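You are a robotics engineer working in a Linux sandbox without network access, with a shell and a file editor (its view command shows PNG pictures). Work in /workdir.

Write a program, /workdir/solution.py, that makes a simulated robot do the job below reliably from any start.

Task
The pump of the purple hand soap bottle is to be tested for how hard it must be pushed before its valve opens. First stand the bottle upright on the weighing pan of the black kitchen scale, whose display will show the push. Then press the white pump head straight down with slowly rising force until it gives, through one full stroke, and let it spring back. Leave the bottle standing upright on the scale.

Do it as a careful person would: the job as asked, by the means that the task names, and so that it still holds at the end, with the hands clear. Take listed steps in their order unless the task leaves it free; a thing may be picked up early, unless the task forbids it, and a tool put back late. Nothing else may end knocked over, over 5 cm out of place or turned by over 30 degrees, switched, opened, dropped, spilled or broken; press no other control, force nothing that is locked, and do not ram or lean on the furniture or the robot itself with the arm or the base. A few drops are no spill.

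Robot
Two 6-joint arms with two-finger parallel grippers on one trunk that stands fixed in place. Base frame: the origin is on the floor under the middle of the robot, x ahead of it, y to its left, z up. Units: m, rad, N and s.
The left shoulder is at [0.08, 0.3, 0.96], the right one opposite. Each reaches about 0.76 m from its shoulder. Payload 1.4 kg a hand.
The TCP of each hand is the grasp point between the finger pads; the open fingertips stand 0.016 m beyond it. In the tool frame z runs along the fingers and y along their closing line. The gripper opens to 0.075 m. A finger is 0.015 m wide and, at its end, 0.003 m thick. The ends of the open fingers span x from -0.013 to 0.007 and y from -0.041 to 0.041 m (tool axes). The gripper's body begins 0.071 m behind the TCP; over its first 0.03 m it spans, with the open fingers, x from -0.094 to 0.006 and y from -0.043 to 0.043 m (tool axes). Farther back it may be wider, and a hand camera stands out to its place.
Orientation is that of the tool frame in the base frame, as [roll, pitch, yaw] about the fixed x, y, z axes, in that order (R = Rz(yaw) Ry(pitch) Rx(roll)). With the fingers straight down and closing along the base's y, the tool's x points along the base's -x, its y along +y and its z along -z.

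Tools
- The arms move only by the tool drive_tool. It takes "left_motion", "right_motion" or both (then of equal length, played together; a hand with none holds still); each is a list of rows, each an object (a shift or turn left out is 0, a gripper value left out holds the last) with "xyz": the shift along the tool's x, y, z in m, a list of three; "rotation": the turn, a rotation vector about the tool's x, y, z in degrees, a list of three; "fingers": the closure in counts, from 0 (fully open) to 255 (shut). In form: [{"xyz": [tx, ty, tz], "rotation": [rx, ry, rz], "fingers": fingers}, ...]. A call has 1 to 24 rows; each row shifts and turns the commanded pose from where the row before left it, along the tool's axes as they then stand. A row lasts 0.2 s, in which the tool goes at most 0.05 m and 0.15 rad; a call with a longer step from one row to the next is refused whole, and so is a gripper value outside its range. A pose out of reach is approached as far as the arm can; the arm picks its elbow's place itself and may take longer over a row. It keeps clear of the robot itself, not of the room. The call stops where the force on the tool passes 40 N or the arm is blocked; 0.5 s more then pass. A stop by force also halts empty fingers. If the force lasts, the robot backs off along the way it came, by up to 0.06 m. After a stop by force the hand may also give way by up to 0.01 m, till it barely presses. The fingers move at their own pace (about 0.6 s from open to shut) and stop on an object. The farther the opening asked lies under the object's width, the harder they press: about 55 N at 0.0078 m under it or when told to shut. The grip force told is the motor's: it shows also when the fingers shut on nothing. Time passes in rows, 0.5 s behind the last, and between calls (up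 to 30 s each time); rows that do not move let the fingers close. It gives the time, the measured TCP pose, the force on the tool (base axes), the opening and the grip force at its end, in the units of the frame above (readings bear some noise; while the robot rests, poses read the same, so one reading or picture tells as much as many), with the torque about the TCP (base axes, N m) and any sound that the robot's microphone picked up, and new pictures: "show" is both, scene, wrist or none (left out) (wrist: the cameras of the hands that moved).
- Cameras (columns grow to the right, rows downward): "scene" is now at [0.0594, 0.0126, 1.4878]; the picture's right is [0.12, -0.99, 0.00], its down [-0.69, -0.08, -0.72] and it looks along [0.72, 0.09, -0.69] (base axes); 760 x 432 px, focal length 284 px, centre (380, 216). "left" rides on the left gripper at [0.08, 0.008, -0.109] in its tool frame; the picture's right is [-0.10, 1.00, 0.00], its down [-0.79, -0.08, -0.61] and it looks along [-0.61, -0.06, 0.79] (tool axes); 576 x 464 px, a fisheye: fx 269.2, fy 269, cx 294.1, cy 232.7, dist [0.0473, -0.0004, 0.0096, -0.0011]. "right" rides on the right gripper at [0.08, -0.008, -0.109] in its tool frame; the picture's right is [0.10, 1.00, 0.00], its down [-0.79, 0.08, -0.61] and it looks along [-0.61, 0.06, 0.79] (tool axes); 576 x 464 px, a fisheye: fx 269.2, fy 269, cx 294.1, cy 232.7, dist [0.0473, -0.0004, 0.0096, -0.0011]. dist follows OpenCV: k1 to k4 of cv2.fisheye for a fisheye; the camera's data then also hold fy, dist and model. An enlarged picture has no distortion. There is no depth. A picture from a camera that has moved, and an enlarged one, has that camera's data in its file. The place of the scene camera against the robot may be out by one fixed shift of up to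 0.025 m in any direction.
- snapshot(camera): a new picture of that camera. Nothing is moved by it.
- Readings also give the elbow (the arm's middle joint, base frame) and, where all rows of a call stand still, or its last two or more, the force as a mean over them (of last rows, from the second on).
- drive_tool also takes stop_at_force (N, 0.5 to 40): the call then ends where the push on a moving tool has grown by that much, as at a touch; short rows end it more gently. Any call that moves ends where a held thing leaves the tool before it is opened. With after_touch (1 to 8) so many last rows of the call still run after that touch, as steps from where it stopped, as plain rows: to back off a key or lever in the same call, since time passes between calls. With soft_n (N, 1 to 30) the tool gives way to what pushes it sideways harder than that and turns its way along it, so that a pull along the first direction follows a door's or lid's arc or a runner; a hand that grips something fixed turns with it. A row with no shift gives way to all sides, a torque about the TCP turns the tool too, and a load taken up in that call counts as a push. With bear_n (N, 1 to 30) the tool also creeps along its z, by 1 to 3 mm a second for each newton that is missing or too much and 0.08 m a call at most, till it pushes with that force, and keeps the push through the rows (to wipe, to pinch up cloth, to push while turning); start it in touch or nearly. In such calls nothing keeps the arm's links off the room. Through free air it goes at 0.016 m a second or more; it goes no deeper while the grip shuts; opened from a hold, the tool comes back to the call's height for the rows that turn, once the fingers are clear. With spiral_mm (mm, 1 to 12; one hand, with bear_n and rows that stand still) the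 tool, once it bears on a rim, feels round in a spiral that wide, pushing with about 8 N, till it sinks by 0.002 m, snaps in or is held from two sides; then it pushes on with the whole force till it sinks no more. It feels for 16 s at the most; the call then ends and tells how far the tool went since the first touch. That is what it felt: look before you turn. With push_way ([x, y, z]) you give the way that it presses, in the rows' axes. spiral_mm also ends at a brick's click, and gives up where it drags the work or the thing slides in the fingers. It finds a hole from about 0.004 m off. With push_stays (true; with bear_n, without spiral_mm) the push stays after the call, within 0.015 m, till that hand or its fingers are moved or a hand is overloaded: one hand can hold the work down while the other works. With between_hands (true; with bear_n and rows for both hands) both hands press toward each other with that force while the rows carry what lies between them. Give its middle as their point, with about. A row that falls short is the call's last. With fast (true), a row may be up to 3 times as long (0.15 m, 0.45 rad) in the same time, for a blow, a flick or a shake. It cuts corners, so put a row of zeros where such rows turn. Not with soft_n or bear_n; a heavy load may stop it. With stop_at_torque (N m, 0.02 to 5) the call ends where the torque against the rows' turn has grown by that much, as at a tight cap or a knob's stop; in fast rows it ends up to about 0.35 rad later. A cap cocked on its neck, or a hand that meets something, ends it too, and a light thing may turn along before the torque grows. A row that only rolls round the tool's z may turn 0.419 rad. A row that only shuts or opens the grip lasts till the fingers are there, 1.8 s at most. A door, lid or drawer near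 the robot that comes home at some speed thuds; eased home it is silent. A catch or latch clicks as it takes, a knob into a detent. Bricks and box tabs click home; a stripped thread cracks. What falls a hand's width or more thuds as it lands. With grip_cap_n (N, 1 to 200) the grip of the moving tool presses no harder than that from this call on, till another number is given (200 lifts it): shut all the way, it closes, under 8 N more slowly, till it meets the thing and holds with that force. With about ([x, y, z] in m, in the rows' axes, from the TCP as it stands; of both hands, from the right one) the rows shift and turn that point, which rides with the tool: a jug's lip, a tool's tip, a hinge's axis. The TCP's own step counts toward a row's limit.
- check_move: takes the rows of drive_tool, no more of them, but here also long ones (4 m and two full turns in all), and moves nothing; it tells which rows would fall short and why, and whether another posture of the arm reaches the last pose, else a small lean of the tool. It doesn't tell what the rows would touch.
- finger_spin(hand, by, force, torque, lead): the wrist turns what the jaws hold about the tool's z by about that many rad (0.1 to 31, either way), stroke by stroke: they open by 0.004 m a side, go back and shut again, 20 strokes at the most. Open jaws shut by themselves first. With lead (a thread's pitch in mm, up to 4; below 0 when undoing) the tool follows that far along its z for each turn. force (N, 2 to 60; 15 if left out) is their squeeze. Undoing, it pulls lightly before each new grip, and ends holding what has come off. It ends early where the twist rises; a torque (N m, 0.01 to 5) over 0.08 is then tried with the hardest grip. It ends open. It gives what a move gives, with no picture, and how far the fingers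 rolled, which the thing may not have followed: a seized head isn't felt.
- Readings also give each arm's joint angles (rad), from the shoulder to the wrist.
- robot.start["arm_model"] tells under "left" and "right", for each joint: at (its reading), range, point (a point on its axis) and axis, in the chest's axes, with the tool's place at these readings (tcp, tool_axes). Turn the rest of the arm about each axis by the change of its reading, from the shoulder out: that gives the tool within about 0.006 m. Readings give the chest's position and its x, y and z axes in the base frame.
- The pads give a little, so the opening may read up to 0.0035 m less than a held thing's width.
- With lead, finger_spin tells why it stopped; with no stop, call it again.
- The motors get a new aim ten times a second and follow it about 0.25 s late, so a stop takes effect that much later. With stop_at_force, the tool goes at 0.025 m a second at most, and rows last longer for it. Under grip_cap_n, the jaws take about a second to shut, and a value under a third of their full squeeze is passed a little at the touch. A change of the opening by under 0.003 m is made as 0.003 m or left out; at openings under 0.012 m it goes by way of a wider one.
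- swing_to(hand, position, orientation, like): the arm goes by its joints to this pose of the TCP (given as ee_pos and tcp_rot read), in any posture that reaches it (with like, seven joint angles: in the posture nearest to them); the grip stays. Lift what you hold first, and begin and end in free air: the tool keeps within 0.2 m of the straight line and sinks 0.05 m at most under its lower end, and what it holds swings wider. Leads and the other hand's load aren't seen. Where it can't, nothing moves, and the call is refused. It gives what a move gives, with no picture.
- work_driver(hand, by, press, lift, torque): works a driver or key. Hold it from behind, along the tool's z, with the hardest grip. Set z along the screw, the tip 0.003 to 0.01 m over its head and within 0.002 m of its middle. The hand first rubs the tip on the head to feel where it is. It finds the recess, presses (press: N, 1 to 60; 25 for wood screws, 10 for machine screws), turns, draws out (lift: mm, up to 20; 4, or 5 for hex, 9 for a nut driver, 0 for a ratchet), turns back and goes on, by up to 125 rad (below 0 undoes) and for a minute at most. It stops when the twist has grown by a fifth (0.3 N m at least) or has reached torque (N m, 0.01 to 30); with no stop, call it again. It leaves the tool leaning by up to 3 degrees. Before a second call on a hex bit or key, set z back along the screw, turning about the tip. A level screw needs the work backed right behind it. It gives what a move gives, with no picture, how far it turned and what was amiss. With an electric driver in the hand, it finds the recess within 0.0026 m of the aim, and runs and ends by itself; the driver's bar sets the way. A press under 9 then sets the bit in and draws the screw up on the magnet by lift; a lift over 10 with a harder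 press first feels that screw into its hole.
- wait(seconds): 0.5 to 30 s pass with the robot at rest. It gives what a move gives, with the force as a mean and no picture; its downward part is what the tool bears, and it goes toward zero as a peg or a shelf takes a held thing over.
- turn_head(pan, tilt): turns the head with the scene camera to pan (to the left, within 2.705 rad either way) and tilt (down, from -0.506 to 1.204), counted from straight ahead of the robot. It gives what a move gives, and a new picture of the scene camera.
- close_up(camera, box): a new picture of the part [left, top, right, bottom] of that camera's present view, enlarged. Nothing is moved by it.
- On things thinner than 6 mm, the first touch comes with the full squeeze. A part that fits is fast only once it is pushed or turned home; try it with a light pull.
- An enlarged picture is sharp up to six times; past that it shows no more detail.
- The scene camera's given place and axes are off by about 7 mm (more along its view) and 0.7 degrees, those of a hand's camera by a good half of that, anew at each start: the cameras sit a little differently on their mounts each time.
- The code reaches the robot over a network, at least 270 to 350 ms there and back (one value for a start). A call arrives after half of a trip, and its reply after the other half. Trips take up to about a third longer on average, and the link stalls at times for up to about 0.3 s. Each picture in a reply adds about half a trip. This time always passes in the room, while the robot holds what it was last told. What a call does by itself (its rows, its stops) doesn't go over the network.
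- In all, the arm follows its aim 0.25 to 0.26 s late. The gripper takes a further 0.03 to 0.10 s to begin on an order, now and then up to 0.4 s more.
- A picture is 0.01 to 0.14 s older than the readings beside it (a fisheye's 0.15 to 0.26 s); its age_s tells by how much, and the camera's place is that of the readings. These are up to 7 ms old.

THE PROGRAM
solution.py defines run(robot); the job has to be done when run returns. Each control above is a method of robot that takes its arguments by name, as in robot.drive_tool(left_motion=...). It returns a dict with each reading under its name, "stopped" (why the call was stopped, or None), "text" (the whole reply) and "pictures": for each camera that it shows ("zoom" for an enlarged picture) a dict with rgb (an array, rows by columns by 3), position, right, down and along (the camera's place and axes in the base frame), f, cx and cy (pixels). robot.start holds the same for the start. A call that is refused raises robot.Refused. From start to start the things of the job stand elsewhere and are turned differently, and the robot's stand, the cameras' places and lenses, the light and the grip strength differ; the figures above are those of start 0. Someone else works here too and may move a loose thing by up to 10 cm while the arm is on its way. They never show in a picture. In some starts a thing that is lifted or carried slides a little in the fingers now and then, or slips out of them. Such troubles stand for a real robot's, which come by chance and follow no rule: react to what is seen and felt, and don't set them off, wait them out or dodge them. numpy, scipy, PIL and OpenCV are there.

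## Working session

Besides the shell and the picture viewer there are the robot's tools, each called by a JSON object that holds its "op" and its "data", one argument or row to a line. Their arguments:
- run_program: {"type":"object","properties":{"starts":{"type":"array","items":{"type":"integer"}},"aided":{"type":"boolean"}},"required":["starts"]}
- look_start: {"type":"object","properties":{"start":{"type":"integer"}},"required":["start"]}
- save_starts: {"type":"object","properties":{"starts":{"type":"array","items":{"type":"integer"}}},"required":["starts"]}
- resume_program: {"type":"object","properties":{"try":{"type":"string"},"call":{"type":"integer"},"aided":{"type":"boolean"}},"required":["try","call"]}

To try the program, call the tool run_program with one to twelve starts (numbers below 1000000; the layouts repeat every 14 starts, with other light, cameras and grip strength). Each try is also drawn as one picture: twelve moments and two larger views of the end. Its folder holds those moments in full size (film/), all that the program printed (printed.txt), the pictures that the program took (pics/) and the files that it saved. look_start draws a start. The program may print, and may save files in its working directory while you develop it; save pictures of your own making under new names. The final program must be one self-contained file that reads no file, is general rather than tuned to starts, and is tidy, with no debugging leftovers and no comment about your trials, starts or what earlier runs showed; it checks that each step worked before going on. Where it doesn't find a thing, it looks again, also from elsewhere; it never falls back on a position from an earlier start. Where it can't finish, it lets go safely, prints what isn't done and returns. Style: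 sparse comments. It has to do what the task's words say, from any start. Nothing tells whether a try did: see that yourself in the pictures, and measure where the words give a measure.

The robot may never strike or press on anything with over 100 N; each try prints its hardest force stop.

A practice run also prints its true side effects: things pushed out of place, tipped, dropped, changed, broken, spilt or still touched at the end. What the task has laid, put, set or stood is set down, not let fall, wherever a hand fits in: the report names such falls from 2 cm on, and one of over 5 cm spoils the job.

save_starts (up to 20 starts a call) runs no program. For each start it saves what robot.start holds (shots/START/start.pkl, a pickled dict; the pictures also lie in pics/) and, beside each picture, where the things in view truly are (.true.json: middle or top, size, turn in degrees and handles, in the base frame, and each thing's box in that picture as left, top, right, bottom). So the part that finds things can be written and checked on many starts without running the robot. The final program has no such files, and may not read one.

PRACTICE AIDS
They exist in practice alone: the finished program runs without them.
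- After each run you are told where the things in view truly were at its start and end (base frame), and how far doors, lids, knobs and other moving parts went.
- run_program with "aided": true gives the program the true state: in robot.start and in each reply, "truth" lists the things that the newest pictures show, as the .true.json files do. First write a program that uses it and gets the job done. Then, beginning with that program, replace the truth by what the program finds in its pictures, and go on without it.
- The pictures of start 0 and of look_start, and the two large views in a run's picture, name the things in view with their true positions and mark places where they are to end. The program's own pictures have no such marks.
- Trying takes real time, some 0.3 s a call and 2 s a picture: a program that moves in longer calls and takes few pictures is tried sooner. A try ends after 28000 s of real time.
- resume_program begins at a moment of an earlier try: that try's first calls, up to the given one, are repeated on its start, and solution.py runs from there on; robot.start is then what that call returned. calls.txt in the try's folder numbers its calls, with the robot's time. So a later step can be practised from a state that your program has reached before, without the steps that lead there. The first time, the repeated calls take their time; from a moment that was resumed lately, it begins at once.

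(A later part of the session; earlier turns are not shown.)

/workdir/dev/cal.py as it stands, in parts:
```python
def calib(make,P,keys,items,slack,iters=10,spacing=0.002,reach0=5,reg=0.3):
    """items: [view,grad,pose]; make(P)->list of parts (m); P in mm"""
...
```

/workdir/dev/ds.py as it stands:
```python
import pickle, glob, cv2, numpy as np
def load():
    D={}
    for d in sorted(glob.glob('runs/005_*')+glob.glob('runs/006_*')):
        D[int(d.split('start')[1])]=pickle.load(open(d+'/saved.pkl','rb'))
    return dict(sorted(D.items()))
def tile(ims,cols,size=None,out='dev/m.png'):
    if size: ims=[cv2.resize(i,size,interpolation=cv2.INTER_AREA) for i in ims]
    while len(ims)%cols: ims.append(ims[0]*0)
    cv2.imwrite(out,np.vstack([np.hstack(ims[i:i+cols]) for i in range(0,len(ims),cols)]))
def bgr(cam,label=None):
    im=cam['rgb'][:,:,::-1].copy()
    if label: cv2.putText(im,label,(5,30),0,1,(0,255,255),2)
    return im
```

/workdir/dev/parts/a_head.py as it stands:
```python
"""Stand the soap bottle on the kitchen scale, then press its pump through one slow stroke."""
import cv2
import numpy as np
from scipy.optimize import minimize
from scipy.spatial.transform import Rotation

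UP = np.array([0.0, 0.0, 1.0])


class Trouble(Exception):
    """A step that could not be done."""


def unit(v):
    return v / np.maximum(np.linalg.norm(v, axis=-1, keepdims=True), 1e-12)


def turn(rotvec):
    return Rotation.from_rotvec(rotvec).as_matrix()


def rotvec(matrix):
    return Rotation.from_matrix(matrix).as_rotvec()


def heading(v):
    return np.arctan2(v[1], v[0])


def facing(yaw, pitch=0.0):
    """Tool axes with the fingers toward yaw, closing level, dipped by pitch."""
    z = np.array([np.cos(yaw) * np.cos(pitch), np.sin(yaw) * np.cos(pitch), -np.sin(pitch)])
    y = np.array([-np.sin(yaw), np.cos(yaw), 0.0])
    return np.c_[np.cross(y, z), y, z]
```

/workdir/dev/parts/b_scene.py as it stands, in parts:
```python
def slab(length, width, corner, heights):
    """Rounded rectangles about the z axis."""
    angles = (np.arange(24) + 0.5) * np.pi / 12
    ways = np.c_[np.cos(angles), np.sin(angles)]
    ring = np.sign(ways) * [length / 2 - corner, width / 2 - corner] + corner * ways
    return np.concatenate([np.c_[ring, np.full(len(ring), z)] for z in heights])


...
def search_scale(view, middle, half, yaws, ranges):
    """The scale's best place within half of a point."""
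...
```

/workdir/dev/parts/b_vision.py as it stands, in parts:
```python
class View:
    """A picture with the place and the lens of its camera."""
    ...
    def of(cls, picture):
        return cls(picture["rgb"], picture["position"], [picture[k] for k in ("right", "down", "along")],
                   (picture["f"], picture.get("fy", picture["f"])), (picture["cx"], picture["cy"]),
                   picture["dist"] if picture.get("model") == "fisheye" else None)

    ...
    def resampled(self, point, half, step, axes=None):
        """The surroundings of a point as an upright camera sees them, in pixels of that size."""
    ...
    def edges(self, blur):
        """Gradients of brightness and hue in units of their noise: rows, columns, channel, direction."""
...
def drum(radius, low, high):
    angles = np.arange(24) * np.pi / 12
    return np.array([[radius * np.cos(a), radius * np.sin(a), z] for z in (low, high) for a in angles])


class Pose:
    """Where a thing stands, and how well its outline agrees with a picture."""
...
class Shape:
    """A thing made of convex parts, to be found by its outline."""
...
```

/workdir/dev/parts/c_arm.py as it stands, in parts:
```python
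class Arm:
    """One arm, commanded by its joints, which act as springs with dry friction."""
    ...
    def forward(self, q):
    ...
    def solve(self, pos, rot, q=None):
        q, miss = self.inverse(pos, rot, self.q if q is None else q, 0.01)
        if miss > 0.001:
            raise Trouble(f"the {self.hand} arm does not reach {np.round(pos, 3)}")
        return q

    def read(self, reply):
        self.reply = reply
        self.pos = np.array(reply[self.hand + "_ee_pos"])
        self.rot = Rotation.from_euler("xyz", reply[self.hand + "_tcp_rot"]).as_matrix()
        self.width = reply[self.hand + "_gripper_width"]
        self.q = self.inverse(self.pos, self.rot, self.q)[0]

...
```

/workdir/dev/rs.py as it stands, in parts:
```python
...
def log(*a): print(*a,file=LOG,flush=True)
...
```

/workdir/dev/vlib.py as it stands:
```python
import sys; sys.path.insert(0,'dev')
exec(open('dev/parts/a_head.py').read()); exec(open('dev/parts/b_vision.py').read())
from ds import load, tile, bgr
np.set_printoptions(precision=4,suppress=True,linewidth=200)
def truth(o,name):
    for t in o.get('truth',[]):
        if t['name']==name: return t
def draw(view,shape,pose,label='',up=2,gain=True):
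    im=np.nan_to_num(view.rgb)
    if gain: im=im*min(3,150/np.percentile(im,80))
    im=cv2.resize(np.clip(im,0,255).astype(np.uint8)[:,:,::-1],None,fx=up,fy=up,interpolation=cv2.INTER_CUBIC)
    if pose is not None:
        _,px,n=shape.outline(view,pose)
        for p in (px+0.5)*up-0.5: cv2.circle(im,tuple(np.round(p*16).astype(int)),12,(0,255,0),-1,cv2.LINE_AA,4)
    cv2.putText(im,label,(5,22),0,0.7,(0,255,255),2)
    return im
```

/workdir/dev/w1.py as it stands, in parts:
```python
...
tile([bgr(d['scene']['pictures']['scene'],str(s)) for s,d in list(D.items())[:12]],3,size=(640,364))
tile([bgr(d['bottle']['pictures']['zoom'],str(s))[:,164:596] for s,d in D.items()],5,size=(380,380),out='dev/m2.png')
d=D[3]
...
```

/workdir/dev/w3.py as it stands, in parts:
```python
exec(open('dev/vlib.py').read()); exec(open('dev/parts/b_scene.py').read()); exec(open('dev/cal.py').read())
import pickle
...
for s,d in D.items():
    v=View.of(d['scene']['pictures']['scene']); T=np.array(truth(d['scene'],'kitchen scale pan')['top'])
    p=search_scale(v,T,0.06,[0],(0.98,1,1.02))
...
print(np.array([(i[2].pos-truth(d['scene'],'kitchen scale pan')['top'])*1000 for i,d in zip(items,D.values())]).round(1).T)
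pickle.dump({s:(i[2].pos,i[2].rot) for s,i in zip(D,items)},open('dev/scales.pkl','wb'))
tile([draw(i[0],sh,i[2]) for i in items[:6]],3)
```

View /workdir/dev/m.png

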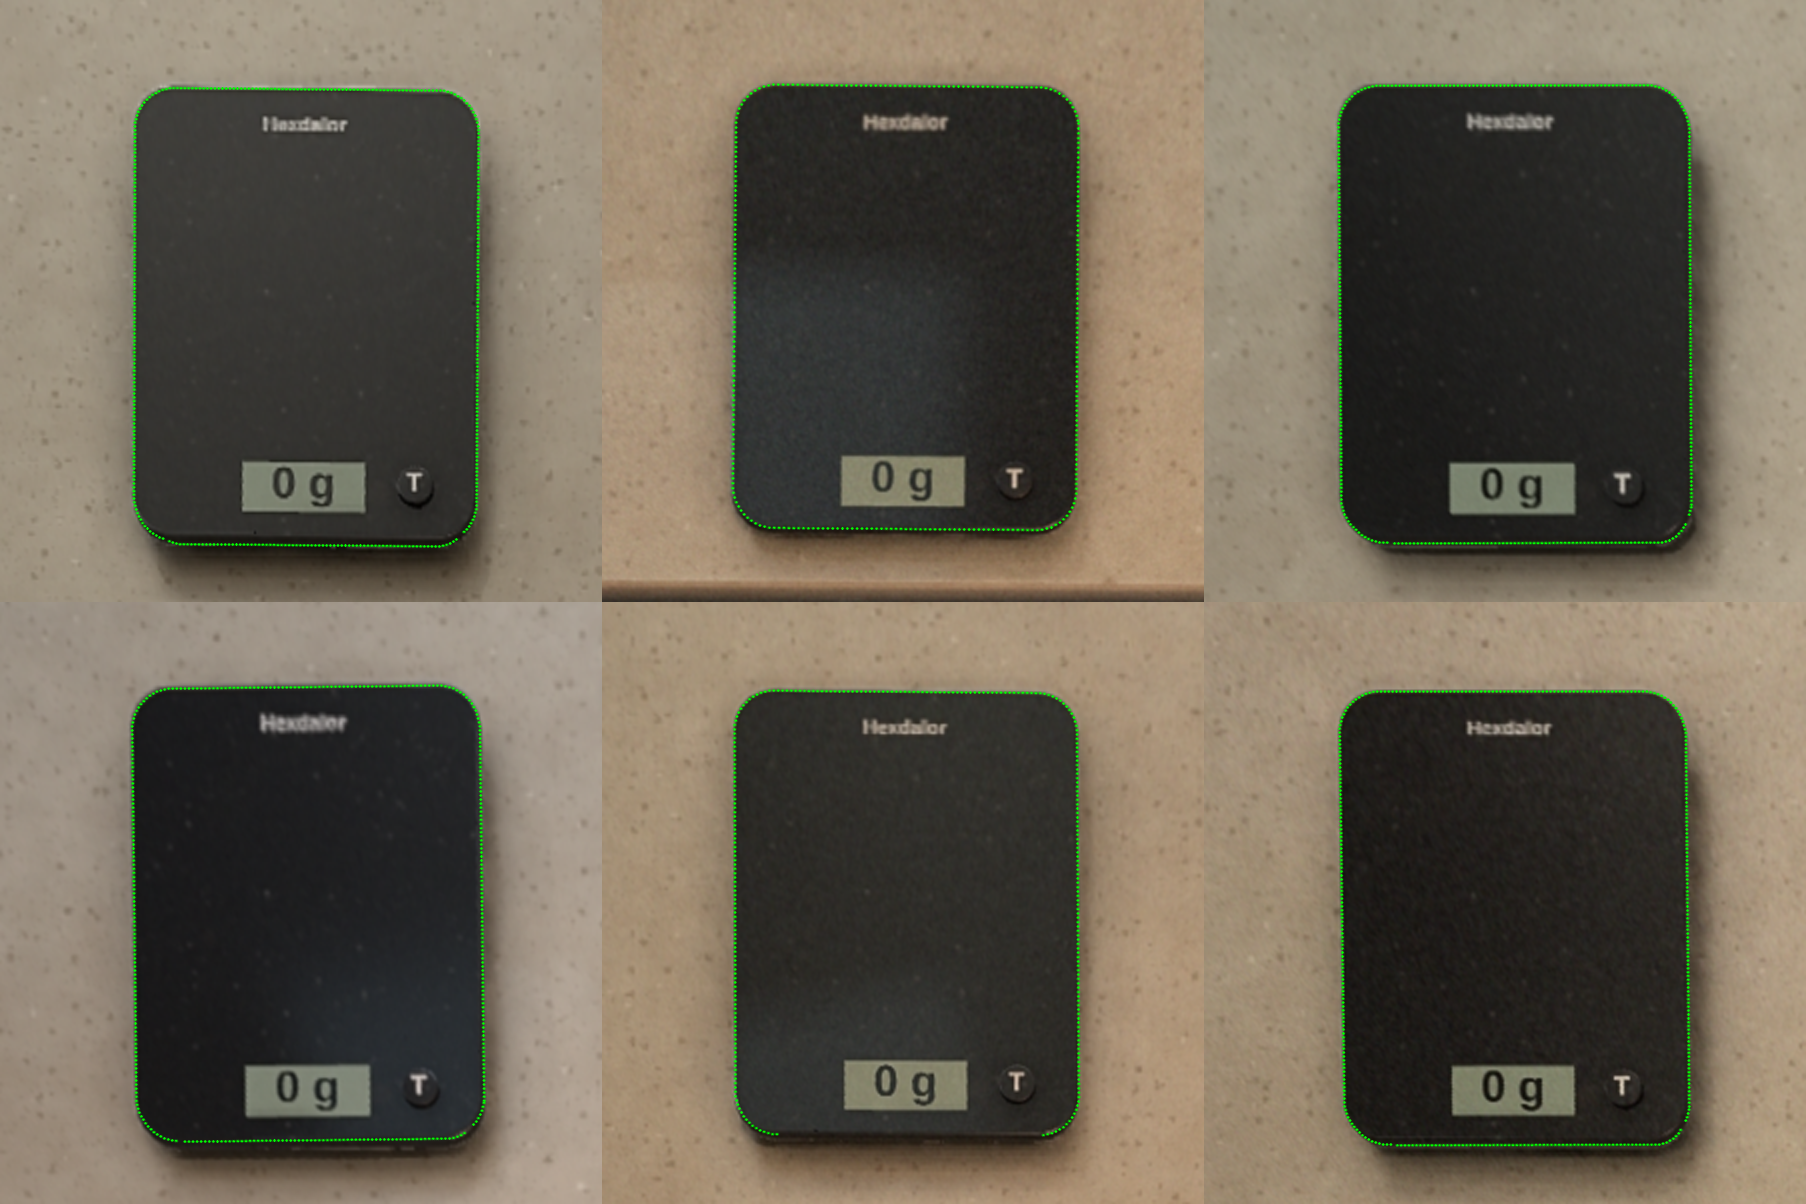

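```bash
cd /workdir; cat > dev/w4.py <<'E'
exec(open('dev/vlib.py').read()); exec(open('dev/parts/b_scene.py').read()); exec(open('dev/cal.py').read())
import pickle
D=load(); S=pickle.load(open('dev/scales.pkl','rb'))
for z1 in (-0.009,-0.012,-0.015):
    SCALE=Shape([np.r_[slab(0.22,0.17,0.02,(-0.002,0)),slab(0.209,0.159,0.016,(z1,))]-[0.018,0,0]],spacing=0.003); E=[]
    for s,d in D.items():
        v=View.of(d['scene']['pictures']['scene']); p=search_scale(v,S[s][0],0.06,[0],(0.98,1,1.02)); E.append(np.r_[(p.pos-S[s][0])*1000,p.score])
    print(z1,np.mean(E,0).round(2),np.std(E,0).round(2))
items=[]
for s,d in D.items():
    pos,rot=S[s]; foot=pos+rot@[-0.018,-0.22,-0.018]
    z=View.of(d['bottle']['pictures']['zoom']); c=z.resampled(foot+0.08*UP,0.1,0.0008)
    items.append([c,c.edges(1.0),Pose(foot,rot)])
def make(P):
    p={k:v/1000 for k,v in P.items()}
    return [np.concatenate([slab(p[f'b{k}'],p[f'a{k}'],p[f'r{k}'],(p[f'z{k}'],)) for k in range(4)]),drum(0.0175,0.149,0.168)]
P=dict(a0=74,b0=42,r0=14,z0=2,a1=80,b1=46,r1=16,z1=30,a2=72,b2=43,r2=16,z2=100,a3=58,b3=38,r3=16,z3=128)
keys=[k for k in P if k not in('z0',)]
sh=calib(make,P,keys,items,np.array([0.002,0.002,0.001,0.003,0.003,0.01,1e-6]),iters=12,spacing=0.002,reg=0.5)
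print(np.array([(i[2].pos-S[s][0]-S[s][1]@[-0.018,-0.22,-0.018])*1000 for i,s in zip(items,D)]).round(1).T)
tile([draw(i[0],sh,i[2]) for i in items[:8]],4,size=(480,480))
def purple(rgb):
    r,g,b=np.moveaxis(np.log(cv2.GaussianBlur(rgb.astype(np.float32),(0,0),1.0)+12),2,0)
    return np.minimum(b-g,2*(r-g))
tile([np.clip(purple(d['scene']['pictures']['scene']['rgb'])*500,0,255).astype(np.uint8) for d in list(D.values())[:12]],3,size=(640,364),out='dev/m2.png')
for s,d in D.items():
    m=purple(d['scene']['pictures']['scene']['rgb']); 
    print(s,[sorted(cv2.connectedComponentsWithStats((m>t).astype(np.uint8))[2][1:,4].tolist())[::-1][:3] for t in (0.15,0.2,0.3)])
E
python3 dev/w4.py
```

```text
-0.009 [0.36 0.82 0.26 0.88] [2.8  1.17 2.54 0.04]
-0.012 [ 0.74  0.79 -0.06  0.89] [3.8  1.32 3.24 0.04]
-0.015 [ 4.01  1.68 -2.51  0.86] [2.79 1.31 2.46 0.07]
0 0.265 {'a0': 75.0, 'b0': 41.2, 'r0': 14.9, 'a1': 80.7, 'b1': 45.9, 'r1': 16.2, 'z1': 29.4, 'a2': 72.3, 'b2': 42.6, 'r2': 16.8, 'z2': 100.1, 'a3': 57.8, 'b3': 40.0, 'r3': 15.9, 'z3': 127.9}
1 0.34 {'a0': 76.1, 'b0': 40.9, 'r0': 16.2, 'a1': 80.6, 'b1': 45.5, 'r1': 16.9, 'z1': 29.0, 'a2': 72.9, 'b2': 41.9, 'r2': 18.2, 'z2': 100.6, 'a3': 57.8, 'b3': 41.9, 'r3': 15.9, 'z3': 128.1}
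2 0.408 {'a0': 77.3, 'b0': 40.7, 'r0': 17.8, 'a1': 80.5, 'b1': 45.0, 'r1': 17.8, 'z1': 29.1, 'a2': 73.6, 'b2': 40.9, 'r2': 19.8, 'z2': 101.2, 'a3': 58.3, 'b3': 42.8, 'r3': 15.8, 'z3': 128.7}
3 0.468 {'a0': 78.4, 'b0': 40.6, 'r0': 19.2, 'a1': 80.4, 'b1': 44.5, 'r1': 18.7, 'z1': 29.8, 'a2': 74.1, 'b2': 40.2, 'r2': 21.1, 'z2': 101.7, 'a3': 59.3, 'b3': 42.7, 'r3': 16.2, 'z3': 129.3}
4 0.519 {'a0': 79.3, 'b0': 40.7, 'r0': 20.4, 'a1': 80.5, 'b1': 44.1, 'r1': 19.4, 'z1': 30.5, 'a2': 74.6, 'b2': 39.5, 'r2': 22.1, 'z2': 102.3, 'a3': 59.8, 'b3': 43.1, 'r3': 16.6, 'z3': 129.3}
5 0.542 {'a0': 80.0, 'b0': 40.7, 'r0': 21.3, 'a1': 80.6, 'b1': 43.8, 'r1': 19.9, 'z1': 31.3, 'a2': 74.9, 'b2': 39.0, 'r2': 22.9, 'z2': 102.9, 'a3': 59.9, 'b3': 43.6, 'r3': 16.8, 'z3': 129.3}
6 0.559 {'a0': 80.2, 'b0': 40.9, 'r0': 21.6, 'a1': 80.6, 'b1': 43.7, 'r1': 20.1, 'z1': 31.8, 'a2': 74.7, 'b2': 39.0, 'r2': 22.9, 'z2': 103.3, 'a3': 59.9, 'b3': 44.0, 'r3': 16.7, 'z3': 129.2}
7 0.56 {'a0': 80.4, 'b0': 41.0, 'r0': 21.8, 'a1': 80.7, 'b1': 43.6, 'r1': 20.2, 'z1': 32.3, 'a2': 74.6, 'b2': 39.0, 'r2': 22.9, 'z2': 103.9, 'a3': 59.9, 'b3': 44.4, 'r3': 16.6, 'z3': 129.1}
8 0.561 {'a0': 80.4, 'b0': 41.0, 'r0': 21.8, 'a1': 80.8, 'b1': 43.5, 'r1': 20.4, 'z1': 32.9, 'a2': 74.5, 'b2': 38.9, 'r2': 22.9, 'z2': 104.3, 'a3': 59.9, 'b3': 44.7, 'r3': 16.6, 'z3': 129.1}
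9 0.566 {'a0': 80.5, 'b0': 40.9, 'r0': 21.8, 'a1': 80.8, 'b1': 43.4, 'r1': 20.5, 'z1': 33.4, 'a2': 74.4, 'b2': 38.9, 'r2': 23.0, 'z2': 104.8, 'a3': 59.8, 'b3': 44.9, 'r3': 16.5, 'z3': 129.0}
10 0.572 {'a0': 80.6, 'b0': 41.0, 'r0': 21.8, 'a1': 80.9, 'b1': 43.2, 'r1': 20.7, 'z1': 33.8, 'a2': 74.3, 'b2': 38.8, 'r2': 23.1, 'z2': 105.1, 'a3': 59.8, 'b3': 45.1, 'r3': 16.5, 'z3': 129.0}
11 0.57 {'a0': 80.6, 'b0': 41.0, 'r0': 21.9, 'a1': 80.9, 'b1': 43.2, 'r1': 20.8, 'z1': 34.4, 'a2': 74.2, 'b2': 38.7, 'r2': 23.1, 'z2': 105.5, 'a3': 59.8, 'b3': 45.2, 'r3': 16.4, 'z3': 128.9}
[[ 0.3 -1.7  2.   1.2 -1.6 -0.7  1.3  1.3 -1.9  0.8 -0.   0.5  1.2  0.2]
 [-2.1 -0.8  0.9 -1.6 -2.5 -0.  -2.6 -2.8 -2.5 -0.7 -1.8 -2.6 -3.2 -2.2]
 [-0.  -0.3  0.1  0.4 -0.2  0.3  0.8  0.5 -0.  -0.1  0.3  0.4  0.8  0.3]]
1 [[778], [647], [356, 24, 23]]
2 [[407, 65, 61], [336, 37, 28], [88, 65, 21]]
3 [[1018], [817, 7], [303, 64, 53]]
4 [[716], [573], [134, 90, 40]]
5 [[904], [511, 116, 73], [96, 58, 41]]
6 [[972], [595, 105, 7], [157, 100, 52]]
7 [[1077], [908], [404, 74, 46]]
8 [[1140], [830], [227, 60, 18]]
9 [[645], [339, 68, 57], [74, 40, 22]]
10 [[749], [581, 1], [189, 77, 27]]
11 [[507, 61], [323, 59, 41], [70, 28, 9]]
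12 [[875], [760], [210, 160, 50]]
13 [[962], [820], [381, 51, 43]]
14 [[1185], [960], [323, 96, 60]]
```

View /workdir/dev/m.png

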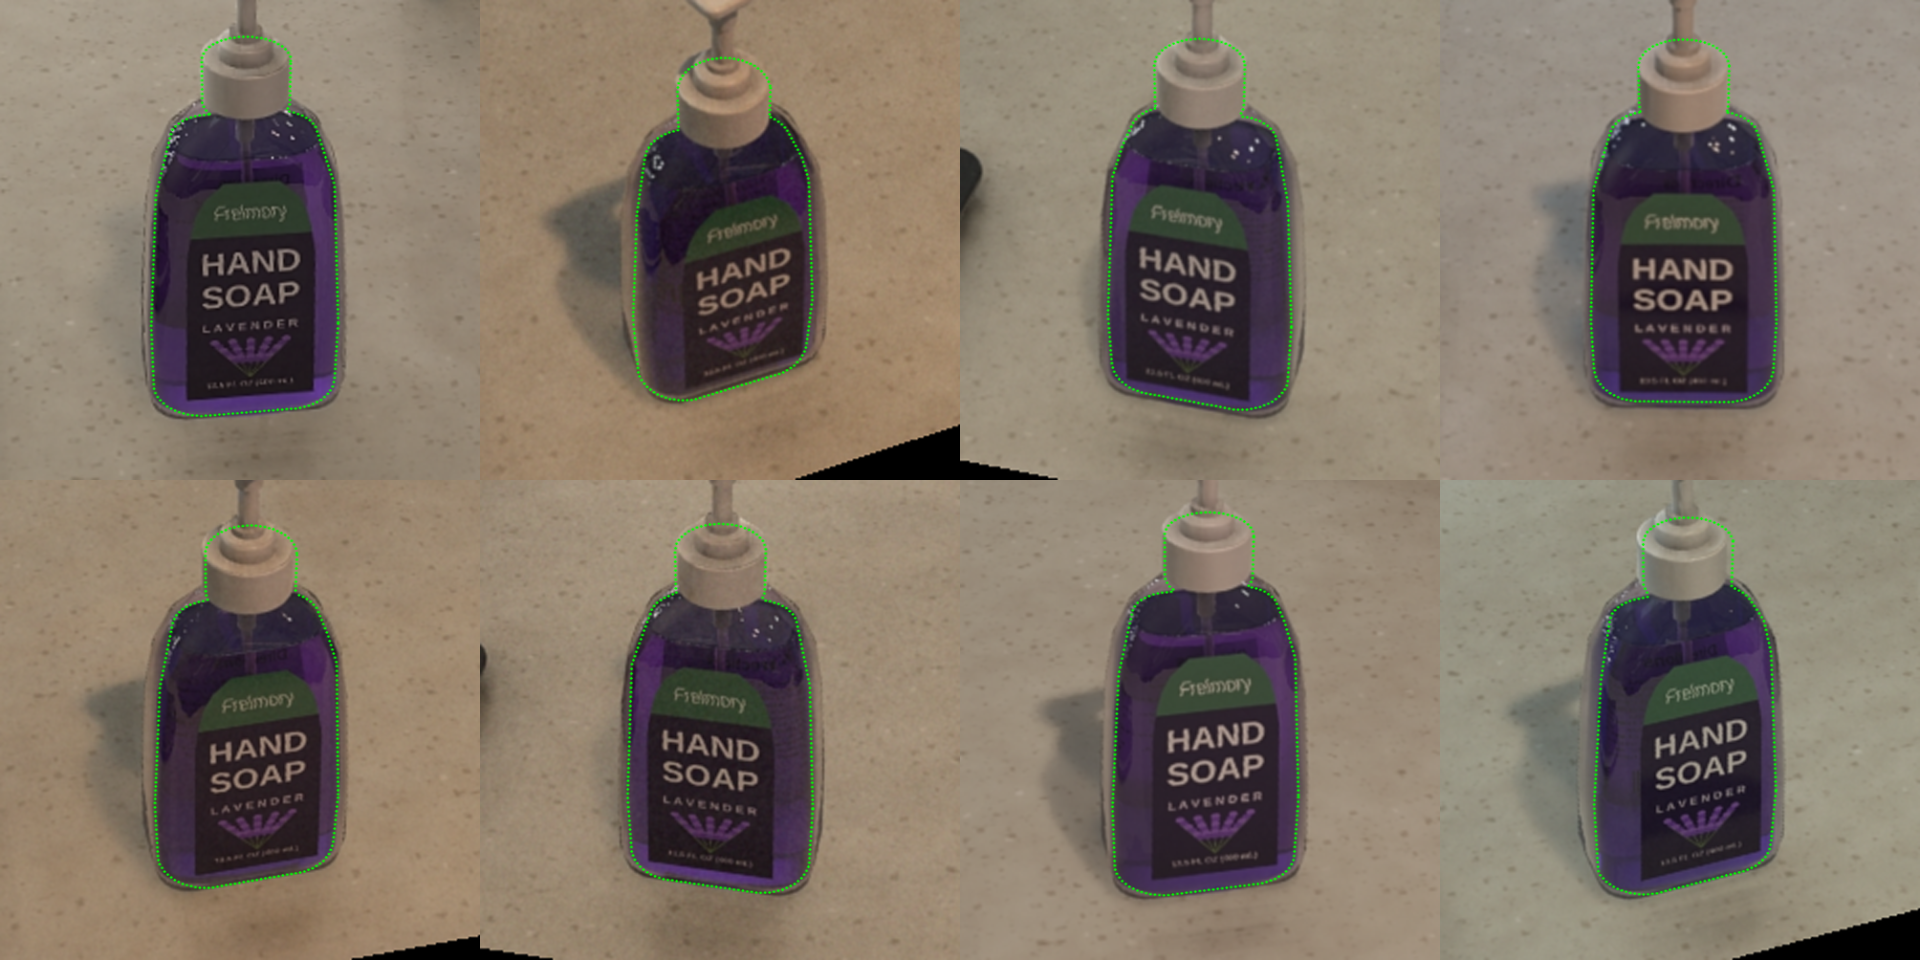

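View /workdir/dev/m2.png

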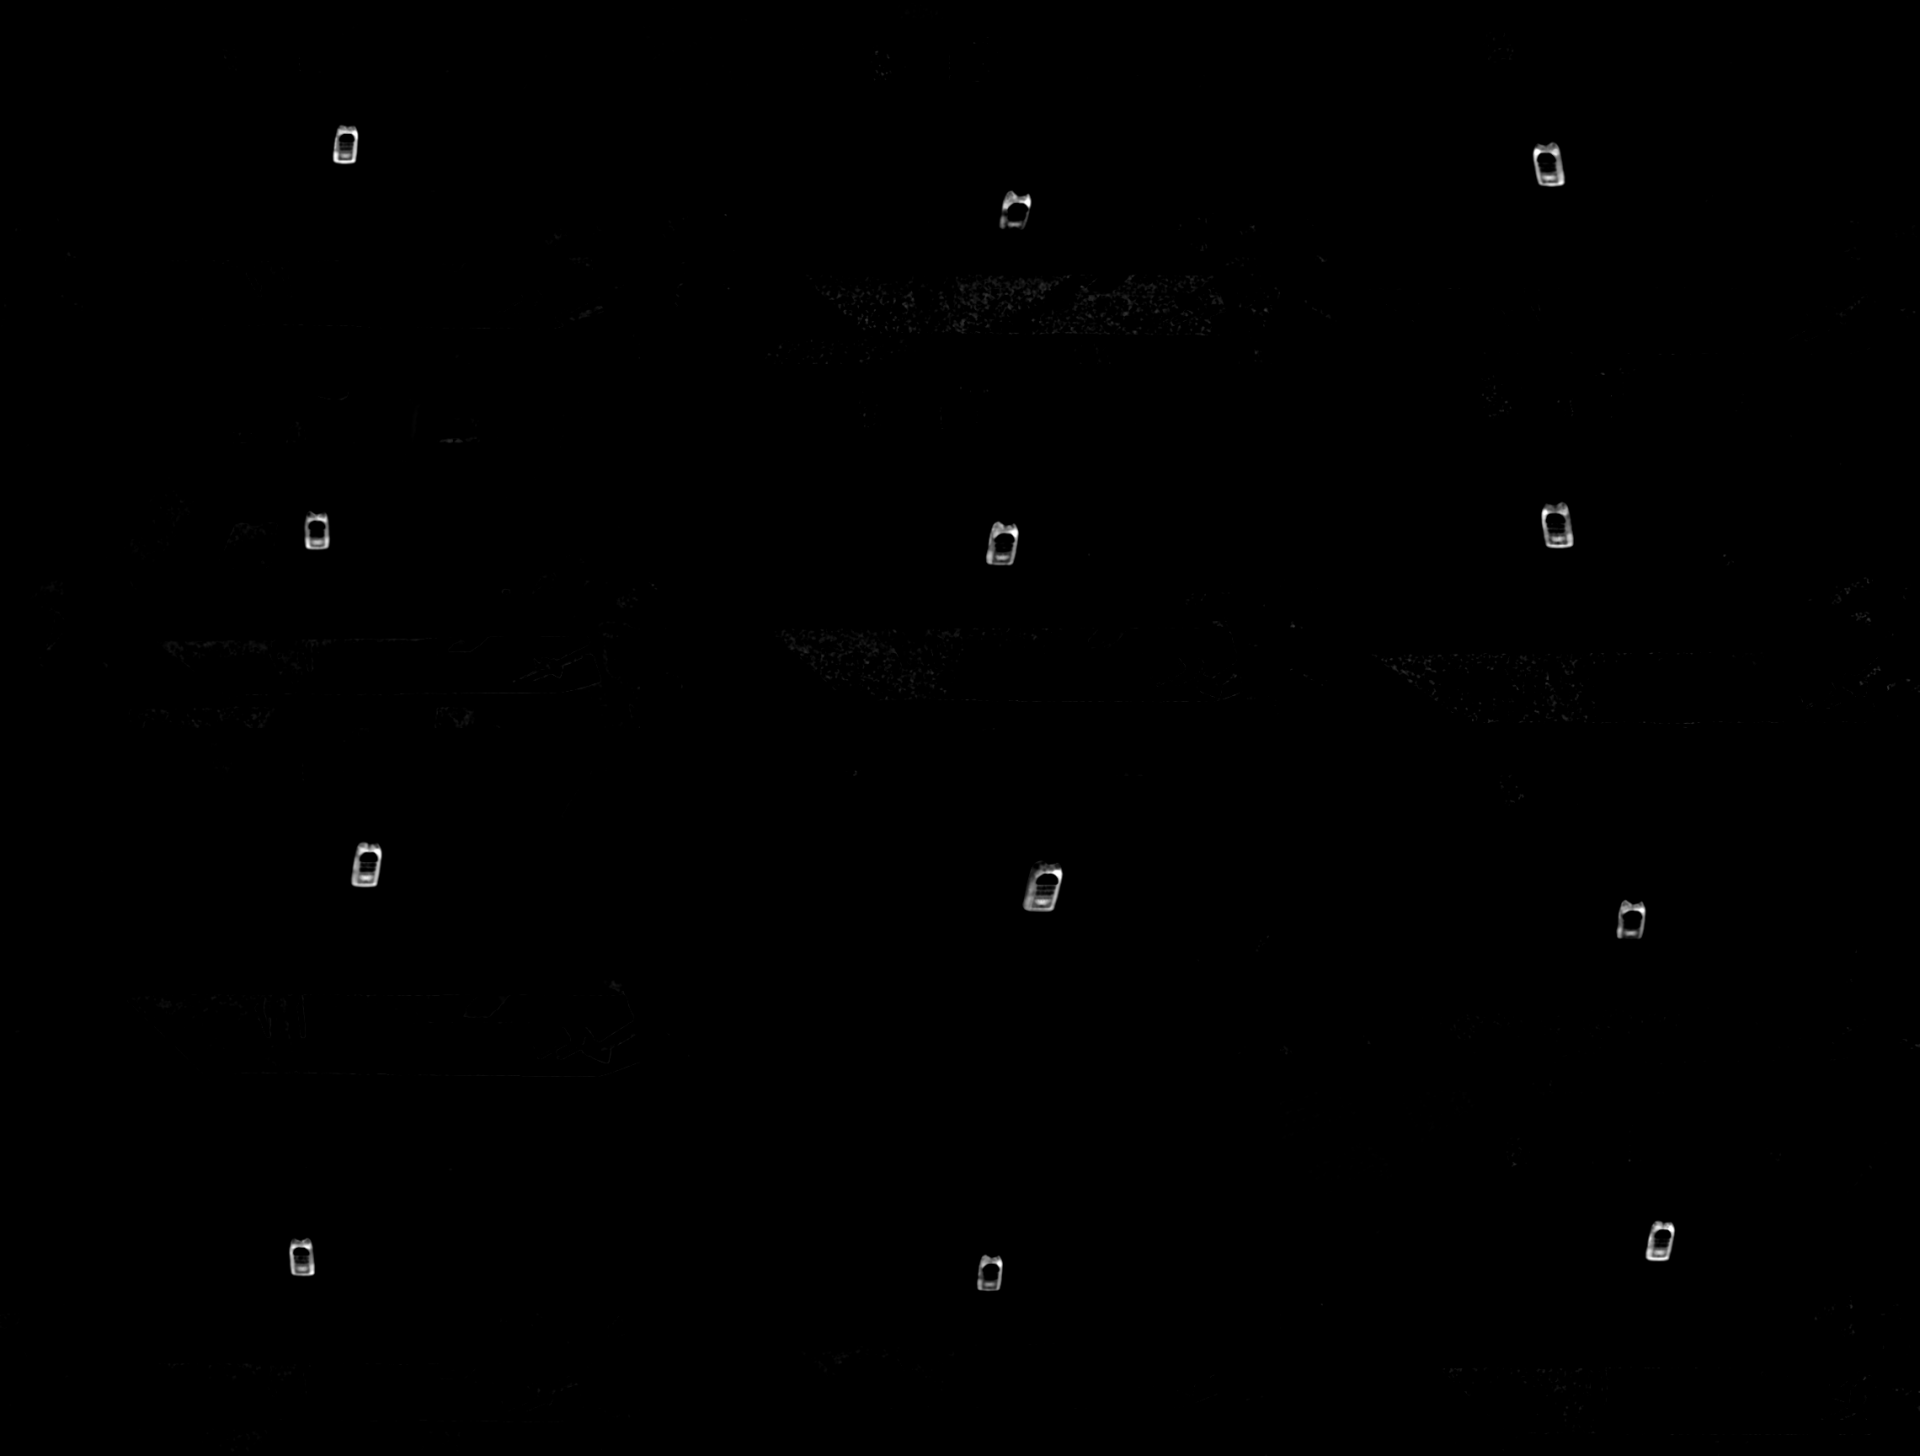

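```bash
cd /workdir; cat dev/k1.py; cat > dev/k2.py <<'E'
exec(open('dev/vlib.py').read()); exec(open('dev/parts/c_arm.py').read())
D=load()
class R: start=D[3]['start']
A=Arm(R,'left'); print(A.limits, A.shoulder)
print(A.points.round(3),A.axes.round(2),A.home_tcp,A.home)
for z in (1.073,1.16):
  ok=[]
  q=A.q
  for sp in np.arange(0.1,0.8,0.02):
    p=np.r_[A.shoulder[:2]+[sp,0],z]
    try: q=A.solve(p,facing(0),q); ok.append(round(sp,2))
    except Trouble: pass
  print(z,ok[0],ok[-1])
for sp in (0.42,0.5,0.55,0.6,0.62,0.64,0.66,0.68,0.70):
    p=np.r_[A.shoulder[:2]+[sp,0],1.157]; out=[]
    q0=A.solve(p,facing(0,0.05))
    for pitch in (-0.2,0.05,0.3,0.6,0.9):
        q=q0; bestc=None
        for yaw in np.arange(0,1.6,0.03):
            try: q=A.solve(p,facing(-yaw,pitch),q)
            except Trouble: break
            j=A.forward(q)[2][2]; C=(j*j/A.STIFFNESS).sum()*1000
            if bestc is None or C<bestc[0]: bestc=(round(C,1),round(np.degrees(yaw)),round(q[4],2),round((np.abs(j)*A.FRICTION).sum()*1000))
        out.append(bestc and tuple(map(float,bestc)))
    print(sp,out)
E
python3 dev/k2.py; tail -n 60 runs/016_start10/log.txt | cut -c1-200
```

```text
exec(open('dev/parts/a_head.py').read()); exec(open('dev/parts/c_arm.py').read())
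import pickle
np.set_printoptions(precision=3,suppress=True,linewidth=200)
class R: start=pickle.load(open('/workdir/runs/006_start10/saved.pkl','rb'))['start']
A=Arm(R,'left'); print(A.points,A.axes,A.home_tcp,A.home)
q0=np.array([0.0593,0.1799,1.6191,-0.1211,1.5716,-0.0108])
for span in (0.45,0.5,0.555,0.6,0.63,0.66,0.69):
    P=np.array([0.06+span,0.3,1.145]); out=[]
    for pitch in (0.1,0.3,0.5,0.8):
      for yaw in np.radians(np.arange(0,95,5)):
        q,miss=A.inverse(P,facing(yaw,pitch),q0,0.02)
        if miss<1e-3:
            J=A.forward(q)[2][2]; out.append((np.abs(J/A.STIFFNESS).max()*1000,(J*J/A.STIFFNESS).sum()*1000,pitch,np.degrees(yaw),*(J/A.STIFFNESS*1000)))
    out.sort(); print(span,np.array(out[0])); print('   ',np.array([o for o in out if o[2]==0.1][0]))
g=np.array([0.6215,0.268,1.0865])
for yaw in (-50,-55,-58,-62):
  for pitch in (0.0,0.05,0.1):
    R=facing(np.radians(yaw),pitch); z=facing(np.radians(yaw))[:,2]
    print(yaw,pitch,[round(A.inverse(g-b*z+d*UP,R,q0,0.01)[1],4) for b,d in ((0.04,0.085),(0.008,0.066))],(lambda q:(q,A.forward(q)[2][2]/A.STIFFNESS*1000))(A.inverse(g-0.008*z+0.06*UP,R,q0,0.01)[0]))
[[-2.5831  3.0194]
 [-1.5359  2.0595]
 [ 0.0349  3.0543]
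 [-1.5359  1.5359]
 [ 0.0349  3.1067]
 [-2.0595  2.0595]] [0.0602 0.3001 0.919 ]
[[0.06  0.3   0.919]
 [0.08  0.3   0.96 ]
 [0.102 0.3   1.223]
 [0.349 0.302 1.273]
 [0.389 0.302 1.2  ]
 [0.35  0.301 1.164]] [[ 0.  0. -1.]
 [-0.  1.  0.]
 [-0.  1.  0.]
 [-0.  1.  0.]
 [ 1.  0.  0.]
 [-0.  0.  1.]] [0.3063 0.3007 1.033 ] [-0.0051  0.0833  1.5261  1.5282  1.5657 -0.0054]
1.073 0.22 0.74
1.16 0.1 0.7
0.42 [(5.1, 55.0, 0.28, 8.0), (4.3, 60.0, 0.13, 8.0), (4.6, 64.0, 0.32, 7.0), (4.2, 55.0, 0.69, 8.0), (4.1, 24.0, 1.27, 8.0)]
0.5 [(6.1, 62.0, 0.25, 9.0), (5.1, 65.0, 0.11, 9.0), (5.4, 60.0, 0.38, 8.0), (5.8, 40.0, 0.89, 9.0), None]
0.55 [(6.7, 60.0, 0.29, 10.0), (5.6, 67.0, 0.11, 9.0), (6.6, 52.0, 0.52, 10.0), (7.8, 14.0, 1.32, 10.0), None]
0.6 [(7.5, 65.0, 0.25, 10.0), (6.6, 60.0, 0.26, 10.0), (8.6, 38.0, 0.78, 11.0), None, None]
0.62 [(7.8, 62.0, 0.29, 10.0), (7.8, 53.0, 0.4, 10.0), (9.8, 29.0, 0.95, 11.0), None, None]
0.64 [(8.1, 58.0, 0.35, 11.0), (8.9, 46.0, 0.54, 11.0), (11.1, 17.0, 1.2, 12.0), None, None]
0.66 [(9.0, 52.0, 0.47, 11.0), (10.1, 40.0, 0.69, 12.0), None, None, None]
0.68 [(10.2, 45.0, 0.61, 12.0), (11.8, 29.0, 0.91, 12.0), None, None, None]
0.7 [(11.6, 36.0, 0.78, 13.0), (13.5, 15.0, 1.22, 13.0), None, None, None]
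go      l t=82.1 p=[0.6128 0.2679 1.1533] cmd=[ 2. -1. -6.] 0.5 pitch=6.1 dq=[ 2. 10.  5. -7.  4. -1.] L=0.0 F=[0.4, 0.9, 1.3] | ([0.614, 0.269, 1.015], 0) -0.0
yaw -48 [-0.2134  0.4316  1.3273 -0.0839  0.5204 -0.0888] [-0.     -0.517  -0.4066 -0.1546 -0.0148  0.    ]
L=5.0 off=28 rv=[-0.4  2.9 -5. ] tilt=2.9 dq=[-2. 18. 24. 57. 11.  2.] F=[1.2, -0.1, 3.8] T=[-0.07, -0.03, 0.0] s=0.0035
L=6.0 off=34 rv=[-0.3  3.9 -6.3] tilt=3.9 dq=[-1. 26. 17. 89.  9. -4.] F=[4.2, -0.1, 5.8] T=[-0.06, 0.02, -0.04] s=0.0049
L=6.8 off=39 rv=[-0.3  4.3 -7.1] tilt=4.3 dq=[-2. 30. 21. 96. 11. -2.] F=[2.1, -0.1, 5.5] T=[-0.09, 0.01, 0.02] s=0.0058
L=7.5 off=44 rv=[-0.2  4.8 -7.6] tilt=4.8 dq=[ -2.  35.  24. 102.   9.  -7.] F=[-1.8, -1.4, 4.9] T=[-0.08, -0.04, -0.01] s=0.0061
L=8.2 off=49 rv=[-0.4  5.2 -8.5] tilt=5.2 dq=[ -1.  37.  32. 108.  14.  -4.] F=[0.7, 1.0, 6.3] T=[-0.04, -0.06, 0.04] s=0.0069
L=9.0 off=53 rv=[-0.2  5.8 -9.4] tilt=5.8 dq=[ -2.  43.  29. 122.  11.  -3.] F=[-3.0, -1.9, 6.1] T=[-0.08, -0.03, 0.04] s=0.0083
L=9.8 off=58 rv=[ -0.4   6.4 -10.2] tilt=6.4 dq=[ -2.  48.  30. 138.  15.  -8.] F=[0.0, -1.1, 6.5] T=[-0.12, -0.1, -0.01] s=0.0085
L=10.5 off=62 rv=[ -0.4   6.8 -11. ] tilt=6.9 dq=[ -3.  51.  34. 146.  15.  -7.] F=[-0.9, -0.6, 7.0] T=[-0.12, -0.08, -0.04] s=0.0096
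L=11.2 off=68 rv=[ -0.3   7.5 -12. ] tilt=7.5 dq=[ -2.  57.  36. 158.  15.  -7.] F=[-1.1, -1.4, 7.4] T=[-0.12, -0.08, 0.01] s=0.0097
L=12.0 off=73 rv=[ -0.3   7.9 -12.7] tilt=7.9 dq=[ -2.  61.  42. 162.  16.  -6.] F=[-3.5, -1.5, 8.0] T=[-0.1, -0.12, 0.05] s=0.0102
L=12.8 off=76 rv=[ -0.4   8.3 -13.4] tilt=8.3 dq=[ -1.  64.  47. 168.  19.  -5.] F=[-3.4, -0.8, 8.2] T=[-0.12, -0.15, 0.07] s=0.0114
L=13.5 off=81 rv=[ -0.5   8.8 -14.2] tilt=8.8 dq=[ -3.  67.  51. 176.  20.  -4.] F=[-1.0, -0.5, 10.3] T=[-0.11, -0.1, 0.1] s=0.0122
L=14.2 off=85 rv=[ -0.5   9.3 -14.8] tilt=9.3 dq=[ -2.  72.  53. 186.  22.  -7.] F=[-0.4, -0.8, 11.4] T=[-0.07, -0.05, 0.04] s=0.013
L=15.0 off=90 rv=[ -0.5  10.1 -15.9] tilt=10.0 dq=[ -3.  79.  49. 209.  21.  -9.] F=[2.0, 0.0, 12.1] T=[-0.11, -0.11, 0.07] s=0.013
L=15.8 off=96 rv=[ -0.6  10.7 -17. ] tilt=10.7 dq=[ -3.  82.  52. 222.  24.  -8.] F=[1.9, 0.2, 11.8] T=[-0.12, -0.12, 0.09] s=0.013
L=16.5 off=101 rv=[ -0.6  11.3 -17.8] tilt=11.3 dq=[ -2.  88.  54. 235.  26. -11.] F=[1.4, 0.7, 14.0] T=[-0.08, -0.12, 0.04] s=0.013
the left arm was stopped: stopped in row 1 (left hand): the arm was blocked (hand on something outside); the commanded pose is now the measured one
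yaw -38 [-0.1698  0.3264  1.4739 -0.1616  0.7372 -0.0538] [-0.     -0.521  -0.4364 -0.1841 -0.0083 -0.0002]
L=5.0 off=29 rv=[ 0.2  3.7 -3.9] tilt=3.7 dq=[ 1.  6. 35. 56.  1. -3.] F=[4.0, 0.7, 5.9] T=[-0.07, 0.01, 0.03] s=0.0036
L=6.0 off=36 rv=[ 0.2  4.7 -4.9] tilt=4.7 dq=[ 1. 13. 37. 72.  2. -4.] F=[-0.5, -0.2, 3.8] T=[-0.05, -0.05, 0.03] s=0.0051
L=6.8 off=42 rv=[ 0.2  5.5 -5.9] tilt=5.5 dq=[ 1. 17. 41. 86.  2. -4.] F=[0.8, -0.6, 5.0] T=[-0.04, -0.08, 0.08] s=0.005
L=7.5 off=47 rv=[ 0.3  6.1 -6.6] tilt=6.1 dq=[ 1. 21. 46. 91.  2. -3.] F=[0.7, -1.2, 5.6] T=[-0.1, -0.01, 0.07] s=0.0063
L=8.2 off=53 rv=[ 0.3  6.8 -7.3] tilt=6.8 dq=[ 1. 26. 51. 99.  3. -3.] F=[0.1, -1.1, 4.9] T=[-0.06, -0.08, 0.06] s=0.0067
L=9.0 off=59 rv=[ 0.3  7.7 -8.2] tilt=7.7 dq=[  0.  31.  54. 114.   1.  -4.] F=[1.4, 0.4, 7.4] T=[-0.06, -0.06, 0.04] s=0.0072
L=9.8 off=65 rv=[ 0.3  8.2 -9. ] tilt=8.2 dq=[  1.  35.  61. 116.   4.   1.] F=[-3.2, -0.8, 6.0] T=[-0.1, -0.07, 0.03] s=0.008
L=10.5 off=71 rv=[ 0.4  9.  -9.6] tilt=9.0 dq=[  0.  40.  63. 130.   1.  -4.] F=[0.9, -0.9, 8.8] T=[-0.04, -0.05, 0.0] s=0.0082
L=11.2 off=76 rv=[  0.4   9.9 -10.5] tilt=9.9 dq=[ -0.  45.  63. 148.   2.  -5.] F=[1.0, 0.2, 9.6] T=[-0.07, -0.08, 0.01] s=0.0089
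L=12.0 off=81 rv=[  0.2  10.5 -11.2] tilt=10.5 dq=[ -0.  47.  69. 156.   5.  -5.] F=[-2.7, -1.2, 6.9] T=[-0.09, -0.17, 0.02] s=0.0102
L=12.8 off=86 rv=[  0.3  11.4 -12. ] tilt=11.3 dq=[  1.  52.  71. 170.   6.  -6.] F=[-1.0, 0.0, 8.4] T=[-0.02, -0.13, 0.05] s=0.0106
the left arm was stopped: stopped in row 1 (left hand): the arm was blocked (hand on something outside); the commanded pose is now the measured one
yaw -25 [-0.0986  0.2313  1.6044 -0.2059  1.0326 -0.0279] [-0.     -0.5272 -0.4666 -0.2145 -0.005   0.0001]
L=5.0 off=38 rv=[ 0.3  5.5 -2.9] tilt=5.5 dq=[ 3. -1. 53. 59.  1. -4.] F=[3.8, 1.6, 5.5] T=[-0.04, -0.05, -0.01] s=0.0036
L=6.0 off=46 rv=[ 0.4  6.8 -3.7] tilt=6.8 dq=[ 3.  6. 58. 73.  0. -4.] F=[2.1, 0.8, 5.0] T=[-0.06, 0.04, 0.0] s=0.005
L=6.8 off=54 rv=[ 0.3  8.  -4.3] tilt=8.1 dq=[ 4. 11. 62. 90.  3. -6.] F=[4.1, 0.7, 7.1] T=[-0.03, -0.05, 0.02] s=0.0052
L=7.5 off=60 rv=[ 0.4  9.4 -5. ] tilt=9.4 dq=[  3.  16.  60. 113.   0.  -6.] F=[-0.2, 0.5, 5.0] T=[-0.02, -0.13, 0.01] s=0.006
L=8.2 off=67 rv=[ 0.4 10.5 -5.7] tilt=10.5 dq=[  5.  20.  64. 127.   4.  -5.] F=[-1.6, -0.1, 5.5] T=[-0.05, -0.14, 0.07] s=0.0068
L=9.0 off=74 rv=[ 0.3 11.5 -6.3] tilt=11.5 dq=[  3.  24.  69. 139.   4.  -5.] F=[2.7, 0.4, 8.2] T=[-0.06, -0.06, 0.0] s=0.0076
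L=9.8 off=81 rv=[ 0.3 12.6 -7. ] tilt=12.6 dq=[  4.  29.  72. 152.   5.  -5.] F=[1.6, -0.4, 7.2] T=[0.05, -0.14, 0.03] s=0.0083
the left arm was stopped: stopped in row 1 (left hand): the arm was blocked (hand on something outside); the commanded pose is now the measured one
yaw -3 [ 0.0589  0.2687  1.5607 -0.2119  1.5776 -0.0001] [-0.     -0.5603 -0.4902 -0.238   0.0001 -0.0001]
L=5.0 off=34 rv=[-0.1  5.8  0.2] tilt=5.8 dq=[-4.  7. 31. 64. -2. -3.] F=[3.9, 0.3, 3.4] T=[0.01, -0.01, -0.01] s=0.0027
L=6.0 off=45 rv=[-0.3  7.7  0.3] tilt=7.8 dq=[-5. 13. 35. 87.  1. -5.] F=[1.3, -0.6, 3.3] T=[-0.03, -0.04, -0.06] s=0.0038
L=6.8 off=53 rv=[-0.2  9.   0.4] tilt=9.0 dq=[-2. 19. 40. 98.  1. -6.] F=[-1.1, -0.4, 2.1] T=[0.01, -0.07, -0.08] s=0.0048
L=7.5 off=61 rv=[-0.2 10.4  0.3] tilt=10.4 dq=[ -4.  24.  43. 114.   1.  -5.] F=[1.4, 0.1, 5.2] T=[-0.05, 0.01, 0.01] s=0.0055
L=8.2 off=69 rv=[-0.2 11.9  0.3] tilt=11.9 dq=[ -2.  29.  46. 133.   1.  -5.] F=[-0.6, -0.6, 4.2] T=[-0.07, -0.09, 0.05] s=0.006
L=9.0 off=77 rv=[-0.3 13.2  0.4] tilt=13.2 dq=[ -1.  34.  51. 147.   4.  -5.] F=[3.1, -0.7, 6.2] T=[-0.04, 0.02, 0.02] s=0.0067
the left arm was stopped: stopped in row 1 (left hand): the arm was blocked (hand on something outside); the commanded pose is now the measured one
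yaw -3 [ 0.0583  0.168   1.6888 -0.2394  1.5801 -0.0033] [-0.     -0.5341 -0.49   -0.238   0.0001 -0.0002]
L=5.0 off=53 rv=[-0.1  8.4 -0.2] tilt=8.4 dq=[ 5. 25. 43. 79.  7.  4.] F=[-1.7, -0.5, 3.5] T=[-0.01, -0.1, 0.01] s=0.0039
L=6.0 off=63 rv=[-0.1 10.5 -0.1] tilt=10.5 dq=[  5.  28.  47. 108.   7.   4.] F=[-3.4, -0.4, 3.5] T=[-0.01, -0.15, 0.02] s=0.005
L=6.8 off=70 rv=[-0.2 11.9 -0.1] tilt=11.9 dq=[  3.  32.  49. 127.   6.   4.] F=[-2.2, -0.7, 5.2] T=[-0.02, -0.11, 0.0] s=0.0061
L=7.5 off=78 rv=[-0.2 13.3 -0.1] tilt=13.3 dq=[  6.  38.  52. 143.   9.   4.] F=[2.4, -1.5, 8.7] T=[0.0, -0.02, 0.01] s=0.0071
the left arm was stopped: stopped in row 1 (left hand): the arm was blocked (hand on something outside); the commanded pose is now the measured one
```

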